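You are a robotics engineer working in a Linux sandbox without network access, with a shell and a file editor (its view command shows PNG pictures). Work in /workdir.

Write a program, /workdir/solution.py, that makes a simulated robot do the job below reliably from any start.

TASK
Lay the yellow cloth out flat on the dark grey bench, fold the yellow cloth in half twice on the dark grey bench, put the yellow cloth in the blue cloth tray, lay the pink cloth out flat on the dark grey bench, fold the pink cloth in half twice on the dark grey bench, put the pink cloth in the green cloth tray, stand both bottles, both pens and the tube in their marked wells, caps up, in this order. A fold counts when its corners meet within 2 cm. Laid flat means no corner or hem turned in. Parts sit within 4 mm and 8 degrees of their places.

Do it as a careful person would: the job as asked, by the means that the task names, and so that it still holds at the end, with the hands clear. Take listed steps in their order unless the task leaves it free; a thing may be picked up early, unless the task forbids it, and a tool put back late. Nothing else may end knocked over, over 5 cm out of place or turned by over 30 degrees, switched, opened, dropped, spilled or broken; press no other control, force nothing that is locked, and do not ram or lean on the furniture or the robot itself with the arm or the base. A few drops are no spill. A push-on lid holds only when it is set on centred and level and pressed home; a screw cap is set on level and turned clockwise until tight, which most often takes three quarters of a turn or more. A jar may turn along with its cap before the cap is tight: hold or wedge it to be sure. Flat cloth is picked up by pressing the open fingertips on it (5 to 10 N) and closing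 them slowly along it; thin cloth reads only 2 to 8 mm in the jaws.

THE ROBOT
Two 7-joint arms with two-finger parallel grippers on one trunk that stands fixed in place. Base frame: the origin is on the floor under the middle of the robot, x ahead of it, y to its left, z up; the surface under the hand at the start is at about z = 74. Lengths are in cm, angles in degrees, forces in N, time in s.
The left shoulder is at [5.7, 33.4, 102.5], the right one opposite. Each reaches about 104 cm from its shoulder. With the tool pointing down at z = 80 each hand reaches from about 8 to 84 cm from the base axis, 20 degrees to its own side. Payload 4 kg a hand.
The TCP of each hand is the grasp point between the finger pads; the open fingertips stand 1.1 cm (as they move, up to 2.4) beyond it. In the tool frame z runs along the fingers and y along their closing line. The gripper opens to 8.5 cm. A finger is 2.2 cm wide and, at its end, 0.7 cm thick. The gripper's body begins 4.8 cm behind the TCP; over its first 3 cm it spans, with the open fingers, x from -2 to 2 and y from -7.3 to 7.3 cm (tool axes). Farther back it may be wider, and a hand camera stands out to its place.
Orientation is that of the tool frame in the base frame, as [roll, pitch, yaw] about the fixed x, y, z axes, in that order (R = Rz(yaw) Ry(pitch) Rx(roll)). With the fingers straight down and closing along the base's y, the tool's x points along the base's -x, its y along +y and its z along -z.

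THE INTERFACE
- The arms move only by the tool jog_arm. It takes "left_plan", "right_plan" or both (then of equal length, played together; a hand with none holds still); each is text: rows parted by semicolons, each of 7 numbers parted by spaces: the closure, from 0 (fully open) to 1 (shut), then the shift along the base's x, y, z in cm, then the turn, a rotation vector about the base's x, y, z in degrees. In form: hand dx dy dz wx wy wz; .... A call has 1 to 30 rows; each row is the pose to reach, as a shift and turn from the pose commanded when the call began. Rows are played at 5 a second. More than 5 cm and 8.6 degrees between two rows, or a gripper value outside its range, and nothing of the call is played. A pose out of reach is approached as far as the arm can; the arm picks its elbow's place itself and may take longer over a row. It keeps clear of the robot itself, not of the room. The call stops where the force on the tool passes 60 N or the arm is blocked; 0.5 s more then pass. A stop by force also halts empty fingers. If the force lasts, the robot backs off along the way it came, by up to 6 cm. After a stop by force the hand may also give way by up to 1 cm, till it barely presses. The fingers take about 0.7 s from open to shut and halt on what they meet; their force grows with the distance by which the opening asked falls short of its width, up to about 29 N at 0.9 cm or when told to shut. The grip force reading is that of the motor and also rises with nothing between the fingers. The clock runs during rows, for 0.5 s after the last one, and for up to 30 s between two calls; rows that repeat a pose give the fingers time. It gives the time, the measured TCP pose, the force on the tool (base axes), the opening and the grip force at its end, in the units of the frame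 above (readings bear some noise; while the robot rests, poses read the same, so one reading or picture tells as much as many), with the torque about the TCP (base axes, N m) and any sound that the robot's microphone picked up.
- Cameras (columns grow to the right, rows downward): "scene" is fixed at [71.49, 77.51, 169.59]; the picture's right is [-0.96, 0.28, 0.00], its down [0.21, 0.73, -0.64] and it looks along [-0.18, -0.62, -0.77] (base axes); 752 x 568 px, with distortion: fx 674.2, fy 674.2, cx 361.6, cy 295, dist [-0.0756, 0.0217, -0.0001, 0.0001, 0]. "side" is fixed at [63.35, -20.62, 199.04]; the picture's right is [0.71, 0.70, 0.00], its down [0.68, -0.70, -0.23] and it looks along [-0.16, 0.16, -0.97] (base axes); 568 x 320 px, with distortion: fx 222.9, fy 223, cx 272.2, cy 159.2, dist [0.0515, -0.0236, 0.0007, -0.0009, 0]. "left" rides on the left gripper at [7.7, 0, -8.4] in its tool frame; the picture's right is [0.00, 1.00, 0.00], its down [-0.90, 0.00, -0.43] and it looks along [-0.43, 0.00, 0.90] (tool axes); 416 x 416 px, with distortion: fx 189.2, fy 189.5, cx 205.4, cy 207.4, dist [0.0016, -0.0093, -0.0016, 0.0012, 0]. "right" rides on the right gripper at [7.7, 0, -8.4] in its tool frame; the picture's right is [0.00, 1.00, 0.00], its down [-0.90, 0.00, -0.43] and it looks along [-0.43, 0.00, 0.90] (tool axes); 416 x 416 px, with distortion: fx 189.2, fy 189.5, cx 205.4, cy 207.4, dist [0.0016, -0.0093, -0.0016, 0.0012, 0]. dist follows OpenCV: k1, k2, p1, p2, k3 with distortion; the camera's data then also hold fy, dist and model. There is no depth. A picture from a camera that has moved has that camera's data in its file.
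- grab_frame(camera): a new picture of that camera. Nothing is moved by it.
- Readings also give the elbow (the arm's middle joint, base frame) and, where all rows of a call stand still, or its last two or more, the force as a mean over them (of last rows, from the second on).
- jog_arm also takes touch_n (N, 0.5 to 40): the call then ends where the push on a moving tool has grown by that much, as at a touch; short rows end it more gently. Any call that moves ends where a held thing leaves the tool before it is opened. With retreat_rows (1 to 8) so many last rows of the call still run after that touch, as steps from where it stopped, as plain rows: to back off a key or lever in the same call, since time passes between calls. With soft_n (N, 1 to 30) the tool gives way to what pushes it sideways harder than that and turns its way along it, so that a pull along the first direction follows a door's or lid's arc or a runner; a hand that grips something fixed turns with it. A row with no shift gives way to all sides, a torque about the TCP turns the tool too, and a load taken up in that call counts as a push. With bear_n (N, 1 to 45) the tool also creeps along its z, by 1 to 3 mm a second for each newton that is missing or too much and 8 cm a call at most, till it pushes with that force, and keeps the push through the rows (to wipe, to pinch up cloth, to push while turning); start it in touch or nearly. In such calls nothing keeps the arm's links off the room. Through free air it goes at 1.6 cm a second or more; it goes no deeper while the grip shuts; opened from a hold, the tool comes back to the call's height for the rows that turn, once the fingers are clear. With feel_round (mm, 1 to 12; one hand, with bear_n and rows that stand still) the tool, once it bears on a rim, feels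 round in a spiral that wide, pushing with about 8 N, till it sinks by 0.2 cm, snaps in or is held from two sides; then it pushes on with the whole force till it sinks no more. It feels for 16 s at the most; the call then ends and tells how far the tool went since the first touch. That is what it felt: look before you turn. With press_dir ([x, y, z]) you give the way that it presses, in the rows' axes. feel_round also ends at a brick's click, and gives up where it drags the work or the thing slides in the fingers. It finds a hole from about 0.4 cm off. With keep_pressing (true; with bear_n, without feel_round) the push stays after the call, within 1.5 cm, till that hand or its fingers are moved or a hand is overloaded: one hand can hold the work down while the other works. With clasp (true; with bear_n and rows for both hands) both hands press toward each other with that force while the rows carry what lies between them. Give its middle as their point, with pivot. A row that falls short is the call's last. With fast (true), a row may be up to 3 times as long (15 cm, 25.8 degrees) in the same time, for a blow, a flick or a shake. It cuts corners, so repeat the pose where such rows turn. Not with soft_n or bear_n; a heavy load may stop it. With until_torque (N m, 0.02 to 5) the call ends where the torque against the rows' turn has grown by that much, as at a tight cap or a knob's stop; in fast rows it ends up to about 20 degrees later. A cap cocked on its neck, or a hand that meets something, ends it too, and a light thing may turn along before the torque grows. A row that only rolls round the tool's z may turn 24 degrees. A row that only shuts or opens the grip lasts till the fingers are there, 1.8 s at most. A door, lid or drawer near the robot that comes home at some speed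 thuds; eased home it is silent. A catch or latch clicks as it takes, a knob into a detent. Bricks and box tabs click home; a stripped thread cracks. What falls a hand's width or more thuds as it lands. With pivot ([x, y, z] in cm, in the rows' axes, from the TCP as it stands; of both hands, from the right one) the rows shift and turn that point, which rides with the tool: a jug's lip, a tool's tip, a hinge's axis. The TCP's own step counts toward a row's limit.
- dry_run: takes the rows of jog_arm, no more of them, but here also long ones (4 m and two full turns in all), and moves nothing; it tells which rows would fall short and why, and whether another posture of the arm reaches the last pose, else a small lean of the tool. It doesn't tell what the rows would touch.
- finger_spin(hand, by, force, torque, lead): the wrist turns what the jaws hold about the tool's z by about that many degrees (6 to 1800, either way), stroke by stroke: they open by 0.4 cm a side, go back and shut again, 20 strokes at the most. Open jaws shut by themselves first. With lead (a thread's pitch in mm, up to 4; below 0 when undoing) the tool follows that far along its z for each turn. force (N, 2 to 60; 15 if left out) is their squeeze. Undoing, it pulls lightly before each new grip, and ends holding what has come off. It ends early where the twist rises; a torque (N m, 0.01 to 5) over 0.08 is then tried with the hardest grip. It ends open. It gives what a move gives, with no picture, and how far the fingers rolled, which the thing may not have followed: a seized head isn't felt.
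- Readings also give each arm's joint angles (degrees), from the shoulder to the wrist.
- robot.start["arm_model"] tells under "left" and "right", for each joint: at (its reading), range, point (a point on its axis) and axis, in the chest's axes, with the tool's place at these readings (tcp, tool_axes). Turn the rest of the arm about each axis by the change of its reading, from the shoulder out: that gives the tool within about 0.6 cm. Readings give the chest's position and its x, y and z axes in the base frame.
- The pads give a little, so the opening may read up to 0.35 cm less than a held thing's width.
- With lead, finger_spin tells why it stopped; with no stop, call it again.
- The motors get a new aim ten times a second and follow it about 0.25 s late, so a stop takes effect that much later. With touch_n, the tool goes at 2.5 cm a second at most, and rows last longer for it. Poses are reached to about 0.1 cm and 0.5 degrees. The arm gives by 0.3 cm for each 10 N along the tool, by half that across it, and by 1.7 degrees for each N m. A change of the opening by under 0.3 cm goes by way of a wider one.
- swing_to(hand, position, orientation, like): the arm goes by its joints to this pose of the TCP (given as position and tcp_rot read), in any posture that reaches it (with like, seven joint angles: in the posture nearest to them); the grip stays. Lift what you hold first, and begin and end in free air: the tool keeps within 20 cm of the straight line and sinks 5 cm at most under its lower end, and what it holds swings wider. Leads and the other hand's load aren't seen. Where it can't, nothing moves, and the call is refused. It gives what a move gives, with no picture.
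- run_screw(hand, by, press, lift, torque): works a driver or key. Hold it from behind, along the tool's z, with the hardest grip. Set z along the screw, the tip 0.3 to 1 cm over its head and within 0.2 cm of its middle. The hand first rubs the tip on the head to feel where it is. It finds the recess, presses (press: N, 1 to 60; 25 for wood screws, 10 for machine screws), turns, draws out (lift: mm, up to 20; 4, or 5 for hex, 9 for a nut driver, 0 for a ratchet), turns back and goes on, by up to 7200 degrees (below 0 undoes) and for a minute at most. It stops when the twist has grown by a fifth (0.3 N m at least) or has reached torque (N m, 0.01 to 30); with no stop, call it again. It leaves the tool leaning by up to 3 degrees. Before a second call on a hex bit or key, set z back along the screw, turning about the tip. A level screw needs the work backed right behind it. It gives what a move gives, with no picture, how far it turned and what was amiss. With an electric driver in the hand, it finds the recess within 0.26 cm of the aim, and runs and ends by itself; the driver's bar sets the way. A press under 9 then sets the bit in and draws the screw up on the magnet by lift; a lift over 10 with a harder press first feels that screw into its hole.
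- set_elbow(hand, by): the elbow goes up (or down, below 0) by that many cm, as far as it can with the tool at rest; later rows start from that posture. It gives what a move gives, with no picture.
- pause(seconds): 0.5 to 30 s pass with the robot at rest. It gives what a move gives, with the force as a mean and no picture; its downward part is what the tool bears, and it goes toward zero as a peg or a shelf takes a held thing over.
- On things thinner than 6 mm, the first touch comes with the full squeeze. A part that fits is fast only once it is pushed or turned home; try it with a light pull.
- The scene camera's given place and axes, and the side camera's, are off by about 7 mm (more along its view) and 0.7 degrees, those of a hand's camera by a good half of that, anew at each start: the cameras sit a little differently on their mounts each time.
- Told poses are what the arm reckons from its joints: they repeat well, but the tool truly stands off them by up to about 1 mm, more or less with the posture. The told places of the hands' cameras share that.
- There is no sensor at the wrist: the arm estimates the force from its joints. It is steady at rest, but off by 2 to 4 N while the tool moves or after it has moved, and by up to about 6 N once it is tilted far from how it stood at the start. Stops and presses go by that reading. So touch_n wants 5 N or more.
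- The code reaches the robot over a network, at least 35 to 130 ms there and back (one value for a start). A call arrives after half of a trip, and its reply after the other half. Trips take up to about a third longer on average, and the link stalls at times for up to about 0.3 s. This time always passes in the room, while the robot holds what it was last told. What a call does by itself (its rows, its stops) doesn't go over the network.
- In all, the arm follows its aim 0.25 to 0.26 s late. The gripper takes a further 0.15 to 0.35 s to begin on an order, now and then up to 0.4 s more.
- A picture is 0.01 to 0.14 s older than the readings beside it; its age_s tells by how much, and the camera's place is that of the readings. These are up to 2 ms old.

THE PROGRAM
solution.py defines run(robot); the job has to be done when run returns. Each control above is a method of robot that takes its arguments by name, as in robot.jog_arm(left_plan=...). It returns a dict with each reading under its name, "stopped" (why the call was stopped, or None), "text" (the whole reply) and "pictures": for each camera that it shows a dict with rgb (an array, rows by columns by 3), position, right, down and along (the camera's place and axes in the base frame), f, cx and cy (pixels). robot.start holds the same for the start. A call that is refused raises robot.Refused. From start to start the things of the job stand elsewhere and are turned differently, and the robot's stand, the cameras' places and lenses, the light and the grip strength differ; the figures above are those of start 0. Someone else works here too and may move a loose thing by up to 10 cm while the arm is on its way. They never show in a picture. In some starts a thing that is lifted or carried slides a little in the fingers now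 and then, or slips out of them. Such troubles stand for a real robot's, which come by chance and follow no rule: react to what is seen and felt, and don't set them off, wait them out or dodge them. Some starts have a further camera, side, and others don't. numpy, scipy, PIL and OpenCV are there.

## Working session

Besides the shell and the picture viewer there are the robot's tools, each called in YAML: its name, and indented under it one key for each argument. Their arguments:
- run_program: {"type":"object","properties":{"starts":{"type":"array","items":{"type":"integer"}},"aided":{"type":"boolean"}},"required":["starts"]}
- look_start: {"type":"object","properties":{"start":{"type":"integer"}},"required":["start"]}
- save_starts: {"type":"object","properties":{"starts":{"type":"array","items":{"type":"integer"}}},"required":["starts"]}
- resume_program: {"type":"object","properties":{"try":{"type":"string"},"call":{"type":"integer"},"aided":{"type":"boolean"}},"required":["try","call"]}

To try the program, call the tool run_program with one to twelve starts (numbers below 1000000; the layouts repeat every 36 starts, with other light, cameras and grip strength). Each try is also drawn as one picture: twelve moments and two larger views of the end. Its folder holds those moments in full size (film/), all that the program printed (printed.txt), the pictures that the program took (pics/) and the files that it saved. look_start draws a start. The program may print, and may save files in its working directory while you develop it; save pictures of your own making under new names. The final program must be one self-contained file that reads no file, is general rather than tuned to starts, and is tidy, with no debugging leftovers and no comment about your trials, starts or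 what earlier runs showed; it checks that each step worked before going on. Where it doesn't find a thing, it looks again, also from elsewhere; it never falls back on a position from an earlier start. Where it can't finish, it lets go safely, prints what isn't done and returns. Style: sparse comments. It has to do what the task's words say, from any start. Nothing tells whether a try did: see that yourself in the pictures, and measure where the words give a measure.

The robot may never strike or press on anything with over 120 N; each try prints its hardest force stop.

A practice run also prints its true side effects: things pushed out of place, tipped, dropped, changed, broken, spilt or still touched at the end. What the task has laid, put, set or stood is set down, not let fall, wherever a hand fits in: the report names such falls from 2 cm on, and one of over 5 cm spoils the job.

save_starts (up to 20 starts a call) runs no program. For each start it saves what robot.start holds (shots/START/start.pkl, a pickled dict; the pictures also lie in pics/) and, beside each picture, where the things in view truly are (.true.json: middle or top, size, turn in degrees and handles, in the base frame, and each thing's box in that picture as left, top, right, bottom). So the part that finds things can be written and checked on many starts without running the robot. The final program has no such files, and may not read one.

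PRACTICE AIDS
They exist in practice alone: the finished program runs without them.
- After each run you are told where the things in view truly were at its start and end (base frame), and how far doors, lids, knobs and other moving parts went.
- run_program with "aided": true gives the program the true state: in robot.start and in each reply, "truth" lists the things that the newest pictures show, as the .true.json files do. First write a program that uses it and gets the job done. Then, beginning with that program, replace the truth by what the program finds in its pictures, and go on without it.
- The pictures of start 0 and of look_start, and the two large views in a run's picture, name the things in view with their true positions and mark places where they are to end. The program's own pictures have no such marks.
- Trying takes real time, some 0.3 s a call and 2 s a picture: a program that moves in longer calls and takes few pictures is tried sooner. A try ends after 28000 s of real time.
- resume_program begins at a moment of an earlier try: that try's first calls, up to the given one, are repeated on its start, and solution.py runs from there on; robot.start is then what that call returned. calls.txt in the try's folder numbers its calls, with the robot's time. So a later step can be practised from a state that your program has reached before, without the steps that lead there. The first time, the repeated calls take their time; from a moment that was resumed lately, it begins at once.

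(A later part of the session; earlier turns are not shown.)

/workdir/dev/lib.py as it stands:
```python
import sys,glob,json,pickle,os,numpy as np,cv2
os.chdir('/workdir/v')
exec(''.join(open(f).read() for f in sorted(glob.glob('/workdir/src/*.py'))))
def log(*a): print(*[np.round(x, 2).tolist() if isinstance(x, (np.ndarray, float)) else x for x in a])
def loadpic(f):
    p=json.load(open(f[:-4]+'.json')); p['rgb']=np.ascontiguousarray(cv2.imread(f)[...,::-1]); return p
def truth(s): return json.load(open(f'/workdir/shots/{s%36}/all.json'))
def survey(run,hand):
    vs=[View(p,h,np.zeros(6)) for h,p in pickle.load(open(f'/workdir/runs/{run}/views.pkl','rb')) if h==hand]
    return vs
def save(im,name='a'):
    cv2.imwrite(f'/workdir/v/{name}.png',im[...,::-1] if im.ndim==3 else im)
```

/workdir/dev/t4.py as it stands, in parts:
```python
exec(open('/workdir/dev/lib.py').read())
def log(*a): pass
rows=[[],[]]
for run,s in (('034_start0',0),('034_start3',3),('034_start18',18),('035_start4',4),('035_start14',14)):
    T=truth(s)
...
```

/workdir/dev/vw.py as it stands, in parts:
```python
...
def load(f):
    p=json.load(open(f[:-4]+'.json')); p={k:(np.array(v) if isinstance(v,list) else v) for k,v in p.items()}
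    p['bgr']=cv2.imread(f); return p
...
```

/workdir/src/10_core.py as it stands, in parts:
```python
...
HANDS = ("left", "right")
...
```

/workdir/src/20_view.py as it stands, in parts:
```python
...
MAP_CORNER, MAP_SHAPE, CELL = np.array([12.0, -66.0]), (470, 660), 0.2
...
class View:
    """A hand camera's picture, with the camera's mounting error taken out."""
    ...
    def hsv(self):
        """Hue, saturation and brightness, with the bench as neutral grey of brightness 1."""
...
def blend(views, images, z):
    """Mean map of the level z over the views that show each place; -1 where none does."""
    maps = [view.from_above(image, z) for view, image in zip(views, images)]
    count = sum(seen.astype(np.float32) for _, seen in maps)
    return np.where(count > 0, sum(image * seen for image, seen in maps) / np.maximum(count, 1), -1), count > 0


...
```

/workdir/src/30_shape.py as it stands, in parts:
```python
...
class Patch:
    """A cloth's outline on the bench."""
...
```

View /workdir/v/a.png

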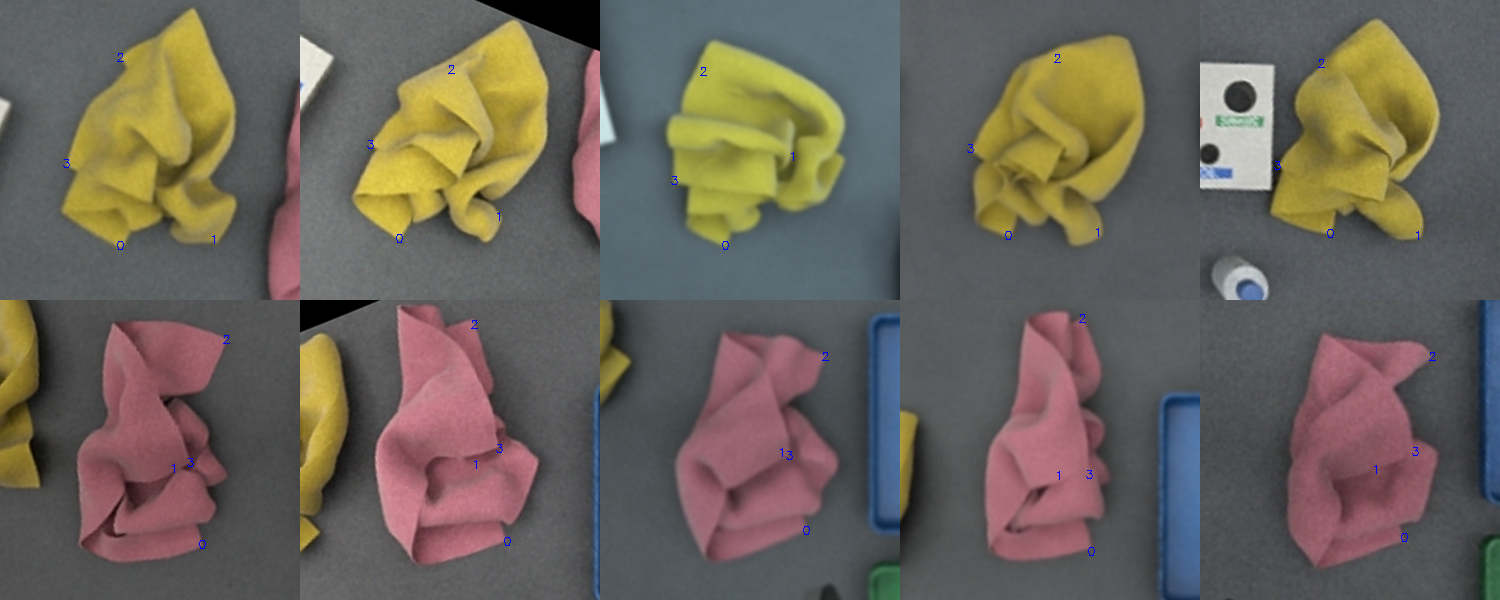

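```bash
cd /workdir; cat >> dev/lib.py <<'EOF'
def states(run):
    """(call, colour, views, true corners) for each SEEN of a run"""
    run=glob.glob('/workdir/runs/'+run)[0]
    f=open(run+'/seen.pkl','rb'); seen=[]
    while True:
        try: seen.append(pickle.load(f))
        except EOFError: break
    L=open(run+'/log.txt').read().splitlines()
    mounts=dict(zip(HANDS,[np.array(eval(l[6:l.index(']')+1])) for l in L if l.startswith('mount')]))
    grabs=[int(l.split()[0][1:]) for l in L if l.startswith('#') and ' grab ' in l]
    fs=sorted(glob.glob(run+'/pics/*.png'),key=lambda f:int(os.path.basename(f).split('_')[0])); fs=fs[len(fs)-len(grabs):]
    out={}
    for n,col,rim,c in seen:
        vs=[]
        for k in (n-1,n):
            if k in grabs:
                f=fs[grabs.index(k)]; h=f.split('_')[-1][:-4]
                if h in HANDS: vs.append(View(loadpic(f),h,mounts.get(h,np.zeros(6))))
        out[n]=(col,vs,c)
    return out
def crop(im,m,half=19,S=300):
    M=np.array([[-2*half/S/CELL,0,(m[1]+half-MAP_CORNER[1])/CELL],[0,-2*half/S/CELL,(m[0]+half-MAP_CORNER[0])/CELL]])
    return cv2.warpAffine(im,M,(S,S),flags=cv2.INTER_LINEAR|cv2.WARP_INVERSE_MAP)
def px(p,m,half=19,S=300): return (int((m[1]-p[1]+half)/(2*half)*S),int((m[0]-p[0]+half)/(2*half)*S))
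EOF
cat > dev/t5.py <<'EOF'
exec(open('/workdir/dev/lib.py').read())
ims=[]
for run,ns in (('035_start5',(29,45,59,72)),('035_start14',(73,102,116)),('035_start29',(29,41,54,66,80,93)),('035_start4',(94,182))):
    S=states(run)
    for n in ns:
        col,vs,c=S[n]
        P=Patch(vs,col)
        light=blend(vs,[np.log(v.hsv[...,2]+.05) for v in vs],74.3)[0].astype(np.float32)
        light=cv2.GaussianBlur(light,(0,0),1.0)
        g=np.clip(150+500*(light-np.median(light[P.mask>0])),0,255).astype(np.uint8)*P.mask
        m=(P.rim.min(0)+P.rim.max(0))/2
        im=cv2.cvtColor(crop(g,m),cv2.COLOR_GRAY2RGB)
        for k,p in enumerate(c): cv2.putText(im,str(k),px(p,m),0,.4,(255,0,0))
        cv2.putText(im,run[9:]+'#%d'%n,(3,295),0,.4,(255,255,0))
        ims.append(im)
save(np.vstack([np.hstack(ims[i:i+5]) for i in range(0,15,5)]))
EOF
python3 dev/t5.py
```

```text
(no output)
```

View /workdir/v/a.png

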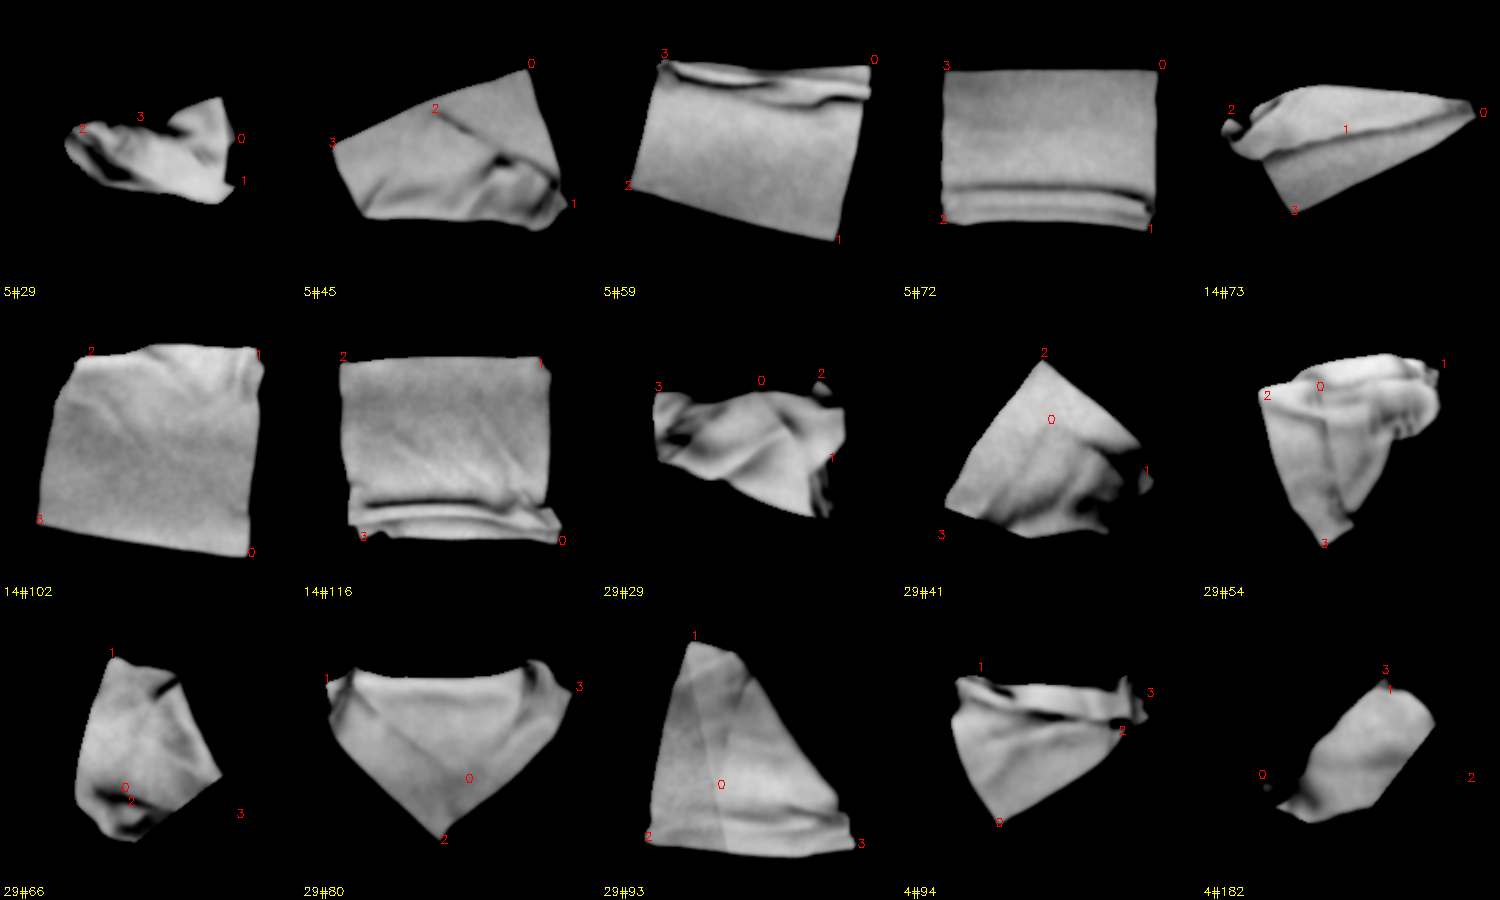

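```bash
cd /workdir; wc -l src/*.py dev/*.py; cat src/10_core.py
```

```text
  233 src/10_core.py
  145 src/20_view.py
  102 src/30_shape.py
  269 src/40_cloth.py
   24 src/80_job.py
  169 dev/base.py
   12 dev/build.py
   29 dev/col.py
   27 dev/e1.py
   30 dev/e10.py
   22 dev/e11.py
   25 dev/e12.py
   12 dev/e13.py
   25 dev/e14.py
   27 dev/e15.py
   31 dev/e16.py
   28 dev/e17.py
   38 dev/e2.py
   25 dev/e3.py
   18 dev/e4.py
   26 dev/e5.py
   19 dev/e6.py
   23 dev/e7.py
   22 dev/e8.py
   26 dev/e9.py
   29 dev/lay.py
   36 dev/lib.py
   16 dev/mont.py
   23 dev/orth.py
   12 dev/ov.py
   10 dev/reach.py
   31 dev/stat.py
   27 dev/sv.py
   21 dev/t1.py
   28 dev/t2.py
   17 dev/t3.py
   19 dev/t4.py
   16 dev/t5.py
   30 dev/vw.py
   37 dev/x1.py
    7 dev/x2.py
   19 dev/x3.py
 1785 total
"""Flattens and folds two cloths, lays them in their trays and stands the cleaning kit in its block."""
import itertools
import math
from collections import namedtuple
from functools import cached_property

import cv2
import numpy as np
from scipy.optimize import least_squares, minimize
from scipy.spatial.transform import Rotation
import time, pickle  #D
LOG = open("log.txt", "w", buffering=1)  #D
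def log(*a): print(*[np.round(x, 2).tolist() if isinstance(x, (np.ndarray, float)) else x for x in a], file=LOG)  #D

BENCH = 74.0
HANDS = ("left", "right")
SIDE = {"left": 1, "right": -1}
OTHER = {"left": "right", "right": "left"}
SHOULDER = {"left": np.array([5.7, 33.4, 102.5]), "right": np.array([5.7, -33.4, 102.5])}
WRIST = 30.95
REACH = 70.5
JAW = 8.5


class Trouble(Exception):
    """A step that could not be done."""


def unit(v):
    v = np.asarray(v, float)
    return v / max(np.linalg.norm(v), 1e-9)


def norm(v):
    return float(np.linalg.norm(v))


def heading(angle):
    return np.array([math.cos(math.radians(angle)), math.sin(math.radians(angle))])


def bearing(v):
    return math.degrees(math.atan2(v[1], v[0]))


def across(v):
    return np.array([-v[1], v[0]])


def at(xy, z):
    return np.array([xy[0], xy[1], z], float)


def wrap(angle, near=0.0, period=360.0):
    return (angle - near + period / 2) % period - period / 2 + near


def closure(width):
    return float(np.clip(1 - width / JAW, 0, 1))


# ---------------------------------------------------------------- motion

class Pose(namedtuple("Pose", "p yaw lean grip")):
    """TCP place; yaw 0 has the camera toward the robot; lean is where the fingers point, in degrees from down."""

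    @property
    def axes(self):
        tilt = Rotation.from_rotvec([self.lean[1], -self.lean[0], 0], degrees=True)
        return (tilt * Rotation.from_euler("z", self.yaw, degrees=True)).as_matrix() @ np.diag([-1.0, 1.0, -1.0])

    @property
    def wrist(self):
        return self.p - WRIST * self.axes[:, 2]

    def spheres(self):
        """Rough shape of the hand and wrist: middles and radii."""
        half = JAW * (1 - self.grip) / 2
        finger = [(0.55, half + 0.4, 1.2, 0.75), (-0.55, half + 0.4, 1.2, 0.75), (0, half + 0.7, -0.8, 1.2),
                  (0, half + 1.3, -3.4, 1.6), (0, 2.8 + half * 0.55, -6.8, 2.2)]
        shape = np.array([(x, side * y, z, r) for x, y, z, r in finger for side in (1, -1)] + [
            (0, 0, -10.5, 4.2), (7.7, 0, -9.7, 2.8), (5, 0, -14, 2), (-4.5, 0, -15, 2.6), (0, 0, -17, 4.8),
            (0, 0, -23, 6.3), (0, 0, -30, 7)])
        return np.column_stack([self.p + shape[:, :3] @ self.axes.T, shape[:, 3]])

    def but(self, **changes):
        return self._replace(**{k: np.array(v, float) if k in ("p", "lean") else v for k, v in changes.items()})

    def shifted(self, by):
        return self.but(p=self.p + by)

    def toward(self, other, part):
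        return Pose(*(a + part * (b - a) for a, b in zip(self, other)))


def pose(p, yaw, lean=(0, 0), grip=0.0):
    return Pose(np.array(p, float), float(yaw), np.array(lean, float), grip)


def pose_from(hand, p, axes, grip):
    z = axes[:, 2]
    lean = unit(z[:2]) * math.degrees(math.acos(np.clip(-z[2], -1, 1)))
    upright = Rotation.from_rotvec([-lean[1], lean[0], 0], degrees=True).apply(axes[:, 0])
    return pose(p, wrap(bearing(-upright), 146 * SIDE[hand]), lean, grip)


def gap(first, second):
    """Least distance between two sets of spheres."""
    if not len(first) or not len(second):
        return math.inf
    return float((np.linalg.norm(first[:, None, :3] - second[:, :3], axis=-1) - first[:, 3:] - second[:, 3]).min())


def in_reach(hand, q):
    return norm(q.wrist - SHOULDER[hand]) <= REACH


def reaching(hand, q):
    """The pose, leaned away from the shoulder as far as its place needs."""
    out = unit((q.p - SHOULDER[hand])[:2])
    for extra in range(0, 60, 2):
        leaned = q.but(lean=q.lean + extra * out)
        if in_reach(hand, leaned):
            break
    return leaned


def resting(hand):
    return pose([38, 36 * SIDE[hand], BENCH + 30], 150 * SIDE[hand])


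class Rig:
    """The two arms and their cameras."""

    def __init__(self, robot):
        self.robot = robot
        self.now = dict(robot.start)
        self.grip = {h: closure(self.width(h)) for h in HANDS}
        self.mount = {h: np.zeros(6) for h in HANDS}
        self.truth = robot.start.get("truth")  #D
        self.calls = 0  #D

    def width(self, hand):
        return self.now[hand + "_gripper_width"]

    def force(self, hand):
        return np.array(self.now[hand + "_force"], float)

    def pose(self, hand):
        axes = Rotation.from_euler("xyz", self.now[hand + "_tcp_rot"], degrees=True).as_matrix()
        return pose_from(hand, self.now[hand + "_position"], axes, self.grip[hand])

    def call(self, control, **arguments):
        t0 = time.time()  #D
        self.calls += 1  #D
        reply = getattr(self.robot, control)(**arguments)
        self.now.update(reply)
        self.truth = reply.get("truth") or self.truth  #D
        if control != "dry_run": log("#%d" % self.calls, control[:4], "%.0fs t=%.1f" % (time.time() - t0, self.now["clock"]), *[" ".join([h[0], *("%.1f" % v for v in self.pose(h).p), "y%.0f" % self.pose(h).yaw, "l%.0f,%.0f" % tuple(self.pose(h).lean), "F%.0f,%.0f,%.0f" % tuple(self.force(h)), "w%.2f/%.0f" % (self.width(h), self.now[h + "_grip_force"])]) for h in HANDS if h + "_plan" in arguments or h == arguments.get("hand")], arguments.get("camera", ""), {k: v for k, v in arguments.items() if k not in ("left_plan", "right_plan", "camera")} or "", (reply.get("stopped") or "")[:200])  #D
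        return reply

    def look(self, hand):
        picture = self.call("grab_frame", camera=hand)["pictures"][hand]
        return View(picture, hand, self.mount[hand])

    def play(self, rows, **options):
        """Runs each hand's poses as rows; tells why they were stopped, if they were."""
        count = max(map(len, rows.values()))
        for first in range(0, count, 30):
            plans = {}
            for hand, poses in rows.items():
                start = self.pose(hand)
                lines = []
                for i in range(first, min(first + 30, count)):
                    q = poses[min(i, len(poses) - 1)]
                    turn = Rotation.from_matrix(q.axes @ start.axes.T).as_rotvec(degrees=True)
                    lines.append(" ".join("%.3f" % v for v in (q.grip, *(q.p - start.p), *turn)))
                plans[hand + "_plan"] = "; ".join(lines)
                self.grip[hand] = q.grip
            stopped = self.call("jog_arm", **plans, **options)["stopped"]
            if stopped:
                return stopped
        return None

    def rows_for(self, ways, step):
        ways = {h: w if isinstance(w, list) else [w] for h, w in ways.items()}
        rows = {h: [] for h in ways}
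        last = {h: self.pose(h) for h in ways}
        for i in range(max(map(len, ways.values()))):
            goal = {h: w[min(i, len(w) - 1)] for h, w in ways.items()}
            count = 1
            for h, q in goal.items():
                turn = abs(q.yaw - last[h].yaw), norm(q.lean - last[h].lean)
                count = max(count, math.ceil(norm(q.p - last[h].p) / step), math.ceil(math.hypot(*turn) / 7.8))
            for h, q in goal.items():
                rows[h] += [last[h].toward(q, (j + 1) / count) for j in range(count)]
            last = goal
        return rows

    def move(self, ways, step=4.5, hold=0, **options):
        """Takes each hand through its waypoints, the hands in step with each other."""
        return self.play({h: r + r[-1:] * hold for h, r in self.rows_for(ways, step).items()}, **options)

    def travel(self, goals):
        """Goes through free air, round the other hand if it is in the way."""
        here = {h: self.pose(h) for h in HANDS}

        def route(spread, rise):
            ways = {}
            for h, goal in goals.items():
                z = max(here[h].p[2], goal.p[2], BENCH + rise)
                wide = [q.but(p=at(q.p + [0, spread * SIDE[h], 0], z)) for q in (here[h], goal)]
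                ways[h] = [reaching(h, q) for q in wide] + [goal] if spread else [goal]
            return ways

        def clearance(ways):
            rows = self.rows_for(ways, 4.5)
            count = len(next(iter(rows.values())))
            return min(gap(*(rows.get(h, [here[h]] * count)[i].spheres() for h in HANDS)) for i in range(count))

        routes = [route(spread, rise) for spread, rise in ((0, 0), (4, 0), (9, 0), (15, 0), (15, 30))]
        ways = next((r for r in routes if clearance(r) > 0.5), None) or max(routes, key=clearance)
        for attempt in range(3):
            stopped = self.move(ways)
            if not stopped:
                return
            ways = route(6 * (attempt + 1), 20)
        raise Trouble(f"an arm could not get to its place: {stopped}")

    def thing(self, name):  #D
        tr = self.truth.get("things", self.truth) if isinstance(self.truth, dict) else self.truth  #D
        return next((t for t in tr or [] if t["name"] == name and "centre" in t), None)  #D
```

```bash
cd /workdir; cat src/20_view.py src/30_shape.py
```

```text
# ---------------------------------------------------------------- pictures

CLEAR_ROWS = 232
MAP_CORNER, MAP_SHAPE, CELL = np.array([12.0, -66.0]), (470, 660), 0.2
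# Hue range and least saturation, once the bench is made neutral grey.
COLOURS = {
    "yellow": (41, 60, 0.42), "pink": (-26, -2, 0.24), "red": (-4, 14, 0.42), "orange": (27, 46, 0.45),
    "green": (105, 165, 0.27), "blue": (200, 232, 0.36),
}


class View:
    """A hand camera's picture, with the camera's mounting error taken out."""

    def __init__(self, picture, hand, mount):
        self.picture, self.hand = picture, hand
        self.rgb = picture["rgb"]
        self.focal = np.array([picture["f"], picture.get("fy", picture["f"])])
        self.middle = np.array([picture["cx"], picture["cy"]])
        self.dist = np.array(picture.get("dist", np.zeros(5)), float)
        self.shades = {}
        self.remount(mount)

    def remount(self, mount):
        told = np.array([self.picture[k] for k in ("right", "down", "along")], float).T
        self.place = np.array(self.picture["position"], float) + told @ mount[:3]
        self.axes = told @ Rotation.from_rotvec(mount[3:], degrees=True).as_matrix()

    def project(self, points):
        d = (np.asarray(points, float) - self.place) @ self.axes
        x, y = (d[..., i] / np.maximum(d[..., 2], 1e-3) for i in (0, 1))
        k1, k2, p1, p2, _ = self.dist
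        r = np.minimum(x * x + y * y, 3.0)
        gain = 1 + k1 * r + k2 * r * r
        u = x * gain + 2 * p1 * x * y + p2 * (r + 2 * x * x)
        v = y * gain + p1 * (r + 2 * y * y) + 2 * p2 * x * y
        return np.stack([u, v], -1) * self.focal + self.middle

    def rays(self, pixels):
        plain = ((np.asarray(pixels, float).reshape(-1, 2) - self.middle) / self.focal)[:, None]
        xy = cv2.undistortPoints(plain, np.eye(3), self.dist)[:, 0]
        return np.column_stack([xy, np.ones(len(xy))]) @ self.axes.T

    def on_level(self, pixels, z):
        rays = self.rays(pixels)
        return (self.place + rays * ((z - self.place[2]) / rays[:, 2:]))[:, :2]

    def from_above(self, image, z):
        """The image as a map of the level z (rows along x, columns along y), and where it shows that level."""
        points = MAP_CORNER + CELL * np.moveaxis(np.indices(MAP_SHAPE), 0, -1)
        uv = self.project(np.dstack([points, np.full(MAP_SHAPE, z)])).astype(np.float32)
        seen = (uv.min(-1) > 2) & (uv[..., 0] < image.shape[1] - 3) & (uv[..., 1] < CLEAR_ROWS)
        return cv2.remap(image, uv[..., 0], uv[..., 1], cv2.INTER_LINEAR), seen

    @cached_property
    def hsv(self):
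        """Hue, saturation and brightness, with the bench as neutral grey of brightness 1."""
        rgb = cv2.GaussianBlur(self.rgb.astype(np.float32), (0, 0), 0.6)
        pixels = np.argwhere(np.ones((CLEAR_ROWS // 4, rgb.shape[1] // 4))) * 4
        places, samples = self.on_level(pixels[:, ::-1], BENCH), rgb[pixels[:, 0], pixels[:, 1]]
        dull = np.ptp(samples, axis=1) < 0.33 * samples.max(1)
        central = dull & (np.abs(places - [58, 0]) < [26, 38]).all(1)
        samples = samples[central if central.sum() > 300 else dull]
        low, high = np.percentile(samples.sum(1), [20, 50])
        grey = samples[(samples.sum(1) >= low) & (samples.sum(1) <= high)].mean(0)
        return cv2.cvtColor(rgb / grey, cv2.COLOR_RGB2HSV)

    def shade(self, colour):
        """From 1 where a pixel has the colour to -1 where it has not."""
        if colour not in self.shades:
            hue, saturation, light = np.moveaxis(self.hsv, -1, 0)
            if colour == "white":
                fit = np.minimum((light - 1.55) / 0.3, (0.3 - saturation) / 0.1)
            elif colour == "black":
                fit = np.minimum((0.72 - light) / 0.15, (0.45 - saturation) / 0.1)
            else:
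                low, high, least = COLOURS[colour]
                inside = (high - low) / 2 - np.abs(wrap(hue - (low + high) / 2))
                fit = np.minimum(np.minimum(inside / 2, (saturation - least) / 0.12), (light - 0.3) / 0.1)
            self.shades[colour] = np.clip(fit, -1, 1).astype(np.float32)
        return self.shades[colour]


def blend(views, images, z):
    """Mean map of the level z over the views that show each place; -1 where none does."""
    maps = [view.from_above(image, z) for view, image in zip(views, images)]
    count = sum(seen.astype(np.float32) for _, seen in maps)
    return np.where(count > 0, sum(image * seen for image, seen in maps) / np.maximum(count, 1), -1), count > 0


def blobs(mask):
    """The mask's connected pieces, largest first."""
    count, labels, stats, _ = cv2.connectedComponentsWithStats(mask.astype(np.uint8))
    return (labels == i for i in sorted(range(1, count), key=lambda i: -stats[i, cv2.CC_STAT_AREA]))


def outline(mask):
    contours = cv2.findContours(mask.astype(np.uint8), cv2.RETR_EXTERNAL, cv2.CHAIN_APPROX_NONE)[0]
    return max(contours, key=len)[:, 0, ::-1]


def calibrate(views):
    """The camera's offset from its told place that makes the rays to like marks in the views meet."""
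    z = BENCH + 1
    maps = []
    for view in views:
        light = np.log(view.rgb.astype(np.float32).mean(2) + 10)
        light, seen = view.from_above(light, z)
        detail = cv2.GaussianBlur(light, (0, 0), 1) - cv2.GaussianBlur(light, (0, 0), 12)
        maps.append((np.clip(128 + 110 * detail, 0, 255).astype(np.uint8), cv2.erode(seen.astype(np.uint8), np.ones((21, 21)))))
    pairs = []
    for i, j in itertools.permutations(range(len(views)), 2):
        (first, seen_first), (second, seen_second) = maps[i], maps[j]
        marks = cv2.goodFeaturesToTrack(first, 120, 0.03, 6, mask=seen_first & seen_second, blockSize=7)
        if marks is None:
            continue
        there, found, misfit = cv2.calcOpticalFlowPyrLK(first, second, marks, None, winSize=(13, 13), maxLevel=2)
        back = cv2.calcOpticalFlowPyrLK(second, first, there, None, winSize=(13, 13), maxLevel=2)[0]
        good = (found[:, 0] == 1) & (np.linalg.norm(back - marks, axis=-1)[:, 0] < 0.4) & (misfit[:, 0] < 12)
        if good.any():
            places = [np.column_stack([MAP_CORNER + CELL * m[good, 0, ::-1], np.full(good.sum(), z)]) for m in (marks, there)]
            pairs.append((views[i], views[i].project(places[0]), views[j], views[j].project(places[1])))

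    def misses(mount):
        for view in views:
            view.remount(mount)
        gaps = [mount / 0.25 * 0.05]
        for first, pixels, second, others in pairs:
            rays, base = first.rays(pixels), second.place - first.place
            normal = np.cross(rays, base)
            other = second.rays(others)
            gap = np.sum(normal * other, 1) / np.linalg.norm(normal, axis=1) / np.linalg.norm(other, axis=1)
            gaps.append(gap * (second.place[2] - z))
        return np.concatenate(gaps)

    mount = np.zeros(6)
    for scale in (0.3, 0.1, 0.05):
        mount = least_squares(misses, mount, loss="cauchy", f_scale=scale).x
    for view in views:
        view.remount(mount)
    left = misses(mount)  #D
    log("mount", mount, "marks", len(left), "median gap", float(np.median(np.abs(left))))  #D
    return mount


# ---------------------------------------------------------------- cloth outlines

CLOTH = 28.0
Tip = namedtuple("Tip", "xy inward fill")


class Patch:
    """A cloth's outline on the bench."""

    def __init__(self, views, colour, z=BENCH + 0.2):
        shade, seen = blend(views, [v.shade(colour) for v in views], z)
        mask = cv2.morphologyEx((shade > 0).astype(np.uint8), cv2.MORPH_CLOSE, np.ones((3, 3)))
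        mask = next(blobs(cv2.morphologyEx(mask, cv2.MORPH_OPEN, np.ones((2, 2)), anchor=(0, 0)) & mask), None)
        if mask is None or mask.sum() * CELL ** 2 < 60:
            raise Trouble(f"the {colour} cloth is not in view")
        self.cells = outline(mask)
        self.mask = cv2.fillPoly(np.zeros(MAP_SHAPE, np.uint8), [self.cells[:, ::-1].copy()], 1)
        self.rim = MAP_CORNER + CELL * self.cells
        self.area = float(self.mask.sum()) * CELL ** 2
        self.middle = MAP_CORNER + CELL * np.argwhere(self.mask).mean(0)
        self.whole = not (cv2.dilate(self.mask, np.ones((5, 5))) > seen).any()
        light = blend(views, [np.log(v.hsv[..., 2] + 0.05) for v in views], z)[0].astype(np.float32)
        slope = np.hypot(*np.gradient(cv2.GaussianBlur(light, (0, 0), 1.2))) / CELL
        self.creases = slope * cv2.erode(self.mask, np.ones((7, 7)))

    def sample(self, image, points):
        cells = np.clip(np.round((np.asarray(points) - MAP_CORNER) / CELL).astype(int), 0, np.array(MAP_SHAPE) - 1)
        return image[cells[..., 0], cells[..., 1]]

    def roughness(self, xy, radius=3.0):
        offsets = np.argwhere(np.ones((13, 13))) / 6 - 1
        return float(self.sample(self.creases, xy + radius * offsets[np.hypot(*offsets.T) <= 1]).mean())

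    @cached_property
    def tips(self):
        """For each rim point: the way inward, and the share of a disc round it that is cloth (a corner has 0.25)."""
        offsets = np.moveaxis(np.indices((41, 41)), 0, -1) - 20.0
        disc = (np.linalg.norm(offsets, axis=-1) <= 20).astype(np.float32)
        sums = [cv2.filter2D(self.mask.astype(np.float32), -1, (disc * k).astype(np.float32))[tuple(self.cells.T)]
                for k in (1 / disc.sum(), offsets[..., 0], offsets[..., 1])]
        return [Tip(xy, unit([x, y]), float(fill)) for xy, fill, x, y in zip(self.rim, *sums)]

    @cached_property
    def points(self):
        """Indices of the rim points that stick out."""
        fill = np.array([t.fill for t in self.tips])
        least = np.min([np.roll(fill, k) for k in range(-10, 11)], axis=0)
        found = []
        for i in np.flatnonzero((fill == least) & (fill < 0.44)):
            if all(norm(self.rim[i] - self.rim[j]) > 1 for j in found):
                found.append(int(i))
        return found

    def between(self, i, j):
        return self.rim[np.arange(i, i + (j - i) % len(self.rim) + 1) % len(self.rim)]

    @cached_property
    def quad(self):
        """Corners of the four straight lines that fit the rim best."""
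        box = cv2.boxPoints(cv2.minAreaRect(self.rim.astype(np.float32))).astype(float)
        for _ in range(2):
            lines = []
            for a, b in zip(box, np.roll(box, -1, 0)):
                along, normal = unit(b - a), across(unit(b - a))
                t, off = (self.rim - a) @ along, (self.rim - a) @ normal
                near = self.rim[(t > 2) & (t < norm(b - a) - 2) & (np.abs(off) < 2.5)]
                if len(near) > 10:
                    fit = cv2.fitLine(near.astype(np.float32), cv2.DIST_L1, 0, 0.01, 0.01)[:, 0].astype(float)
                    normal, a = across(fit[:2]), fit[2:]
                lines.append((normal, normal @ a))
            pairs = [(lines[k - 1], lines[k]) for k in range(4)]
            if min(abs(across(p[0]) @ q[0]) for p, q in pairs) < 0.7:
                break
            box = np.array([np.linalg.solve([p[0], q[0]], [p[1], q[1]]) for p, q in pairs])
        return box

    @cached_property
    def sides(self):
        return np.linalg.norm(np.roll(self.quad, -1, 0) - self.quad, axis=1)

    @cached_property
    def dent(self):
        """How far the rim and its four straight lines part at most."""
        border = np.concatenate([np.linspace(a, b, 100) for a, b in zip(self.quad, np.roll(self.quad, -1, 0))])
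        apart = np.linalg.norm(border[:, None] - self.rim, axis=-1)
        return float(max(apart.min(0).max(), apart.min(1).max()))

    @property
    def flat(self):
        return self.whole and self.sides.min() > CLOTH - 1.0 and self.dent < 1.0

    def hems(self):
        """Pairs of corners with a whole straight edge between them, and how far that edge strays."""
        for i, j in itertools.permutations(self.points, 2):
            a, b = self.tips[i], self.tips[j]
            length = norm(b.xy - a.xy)
            if CLOTH - 2.8 < length < CLOTH + 1.5 and max(abs(t.fill - 0.26) for t in (a, b)) < 0.075:
                stray = float(np.abs((self.between(i, j) - a.xy) @ across(unit(b.xy - a.xy))).max())
                if stray < 2.5:
                    yield a, b, stray + abs(length - CLOTH + 0.4)
```

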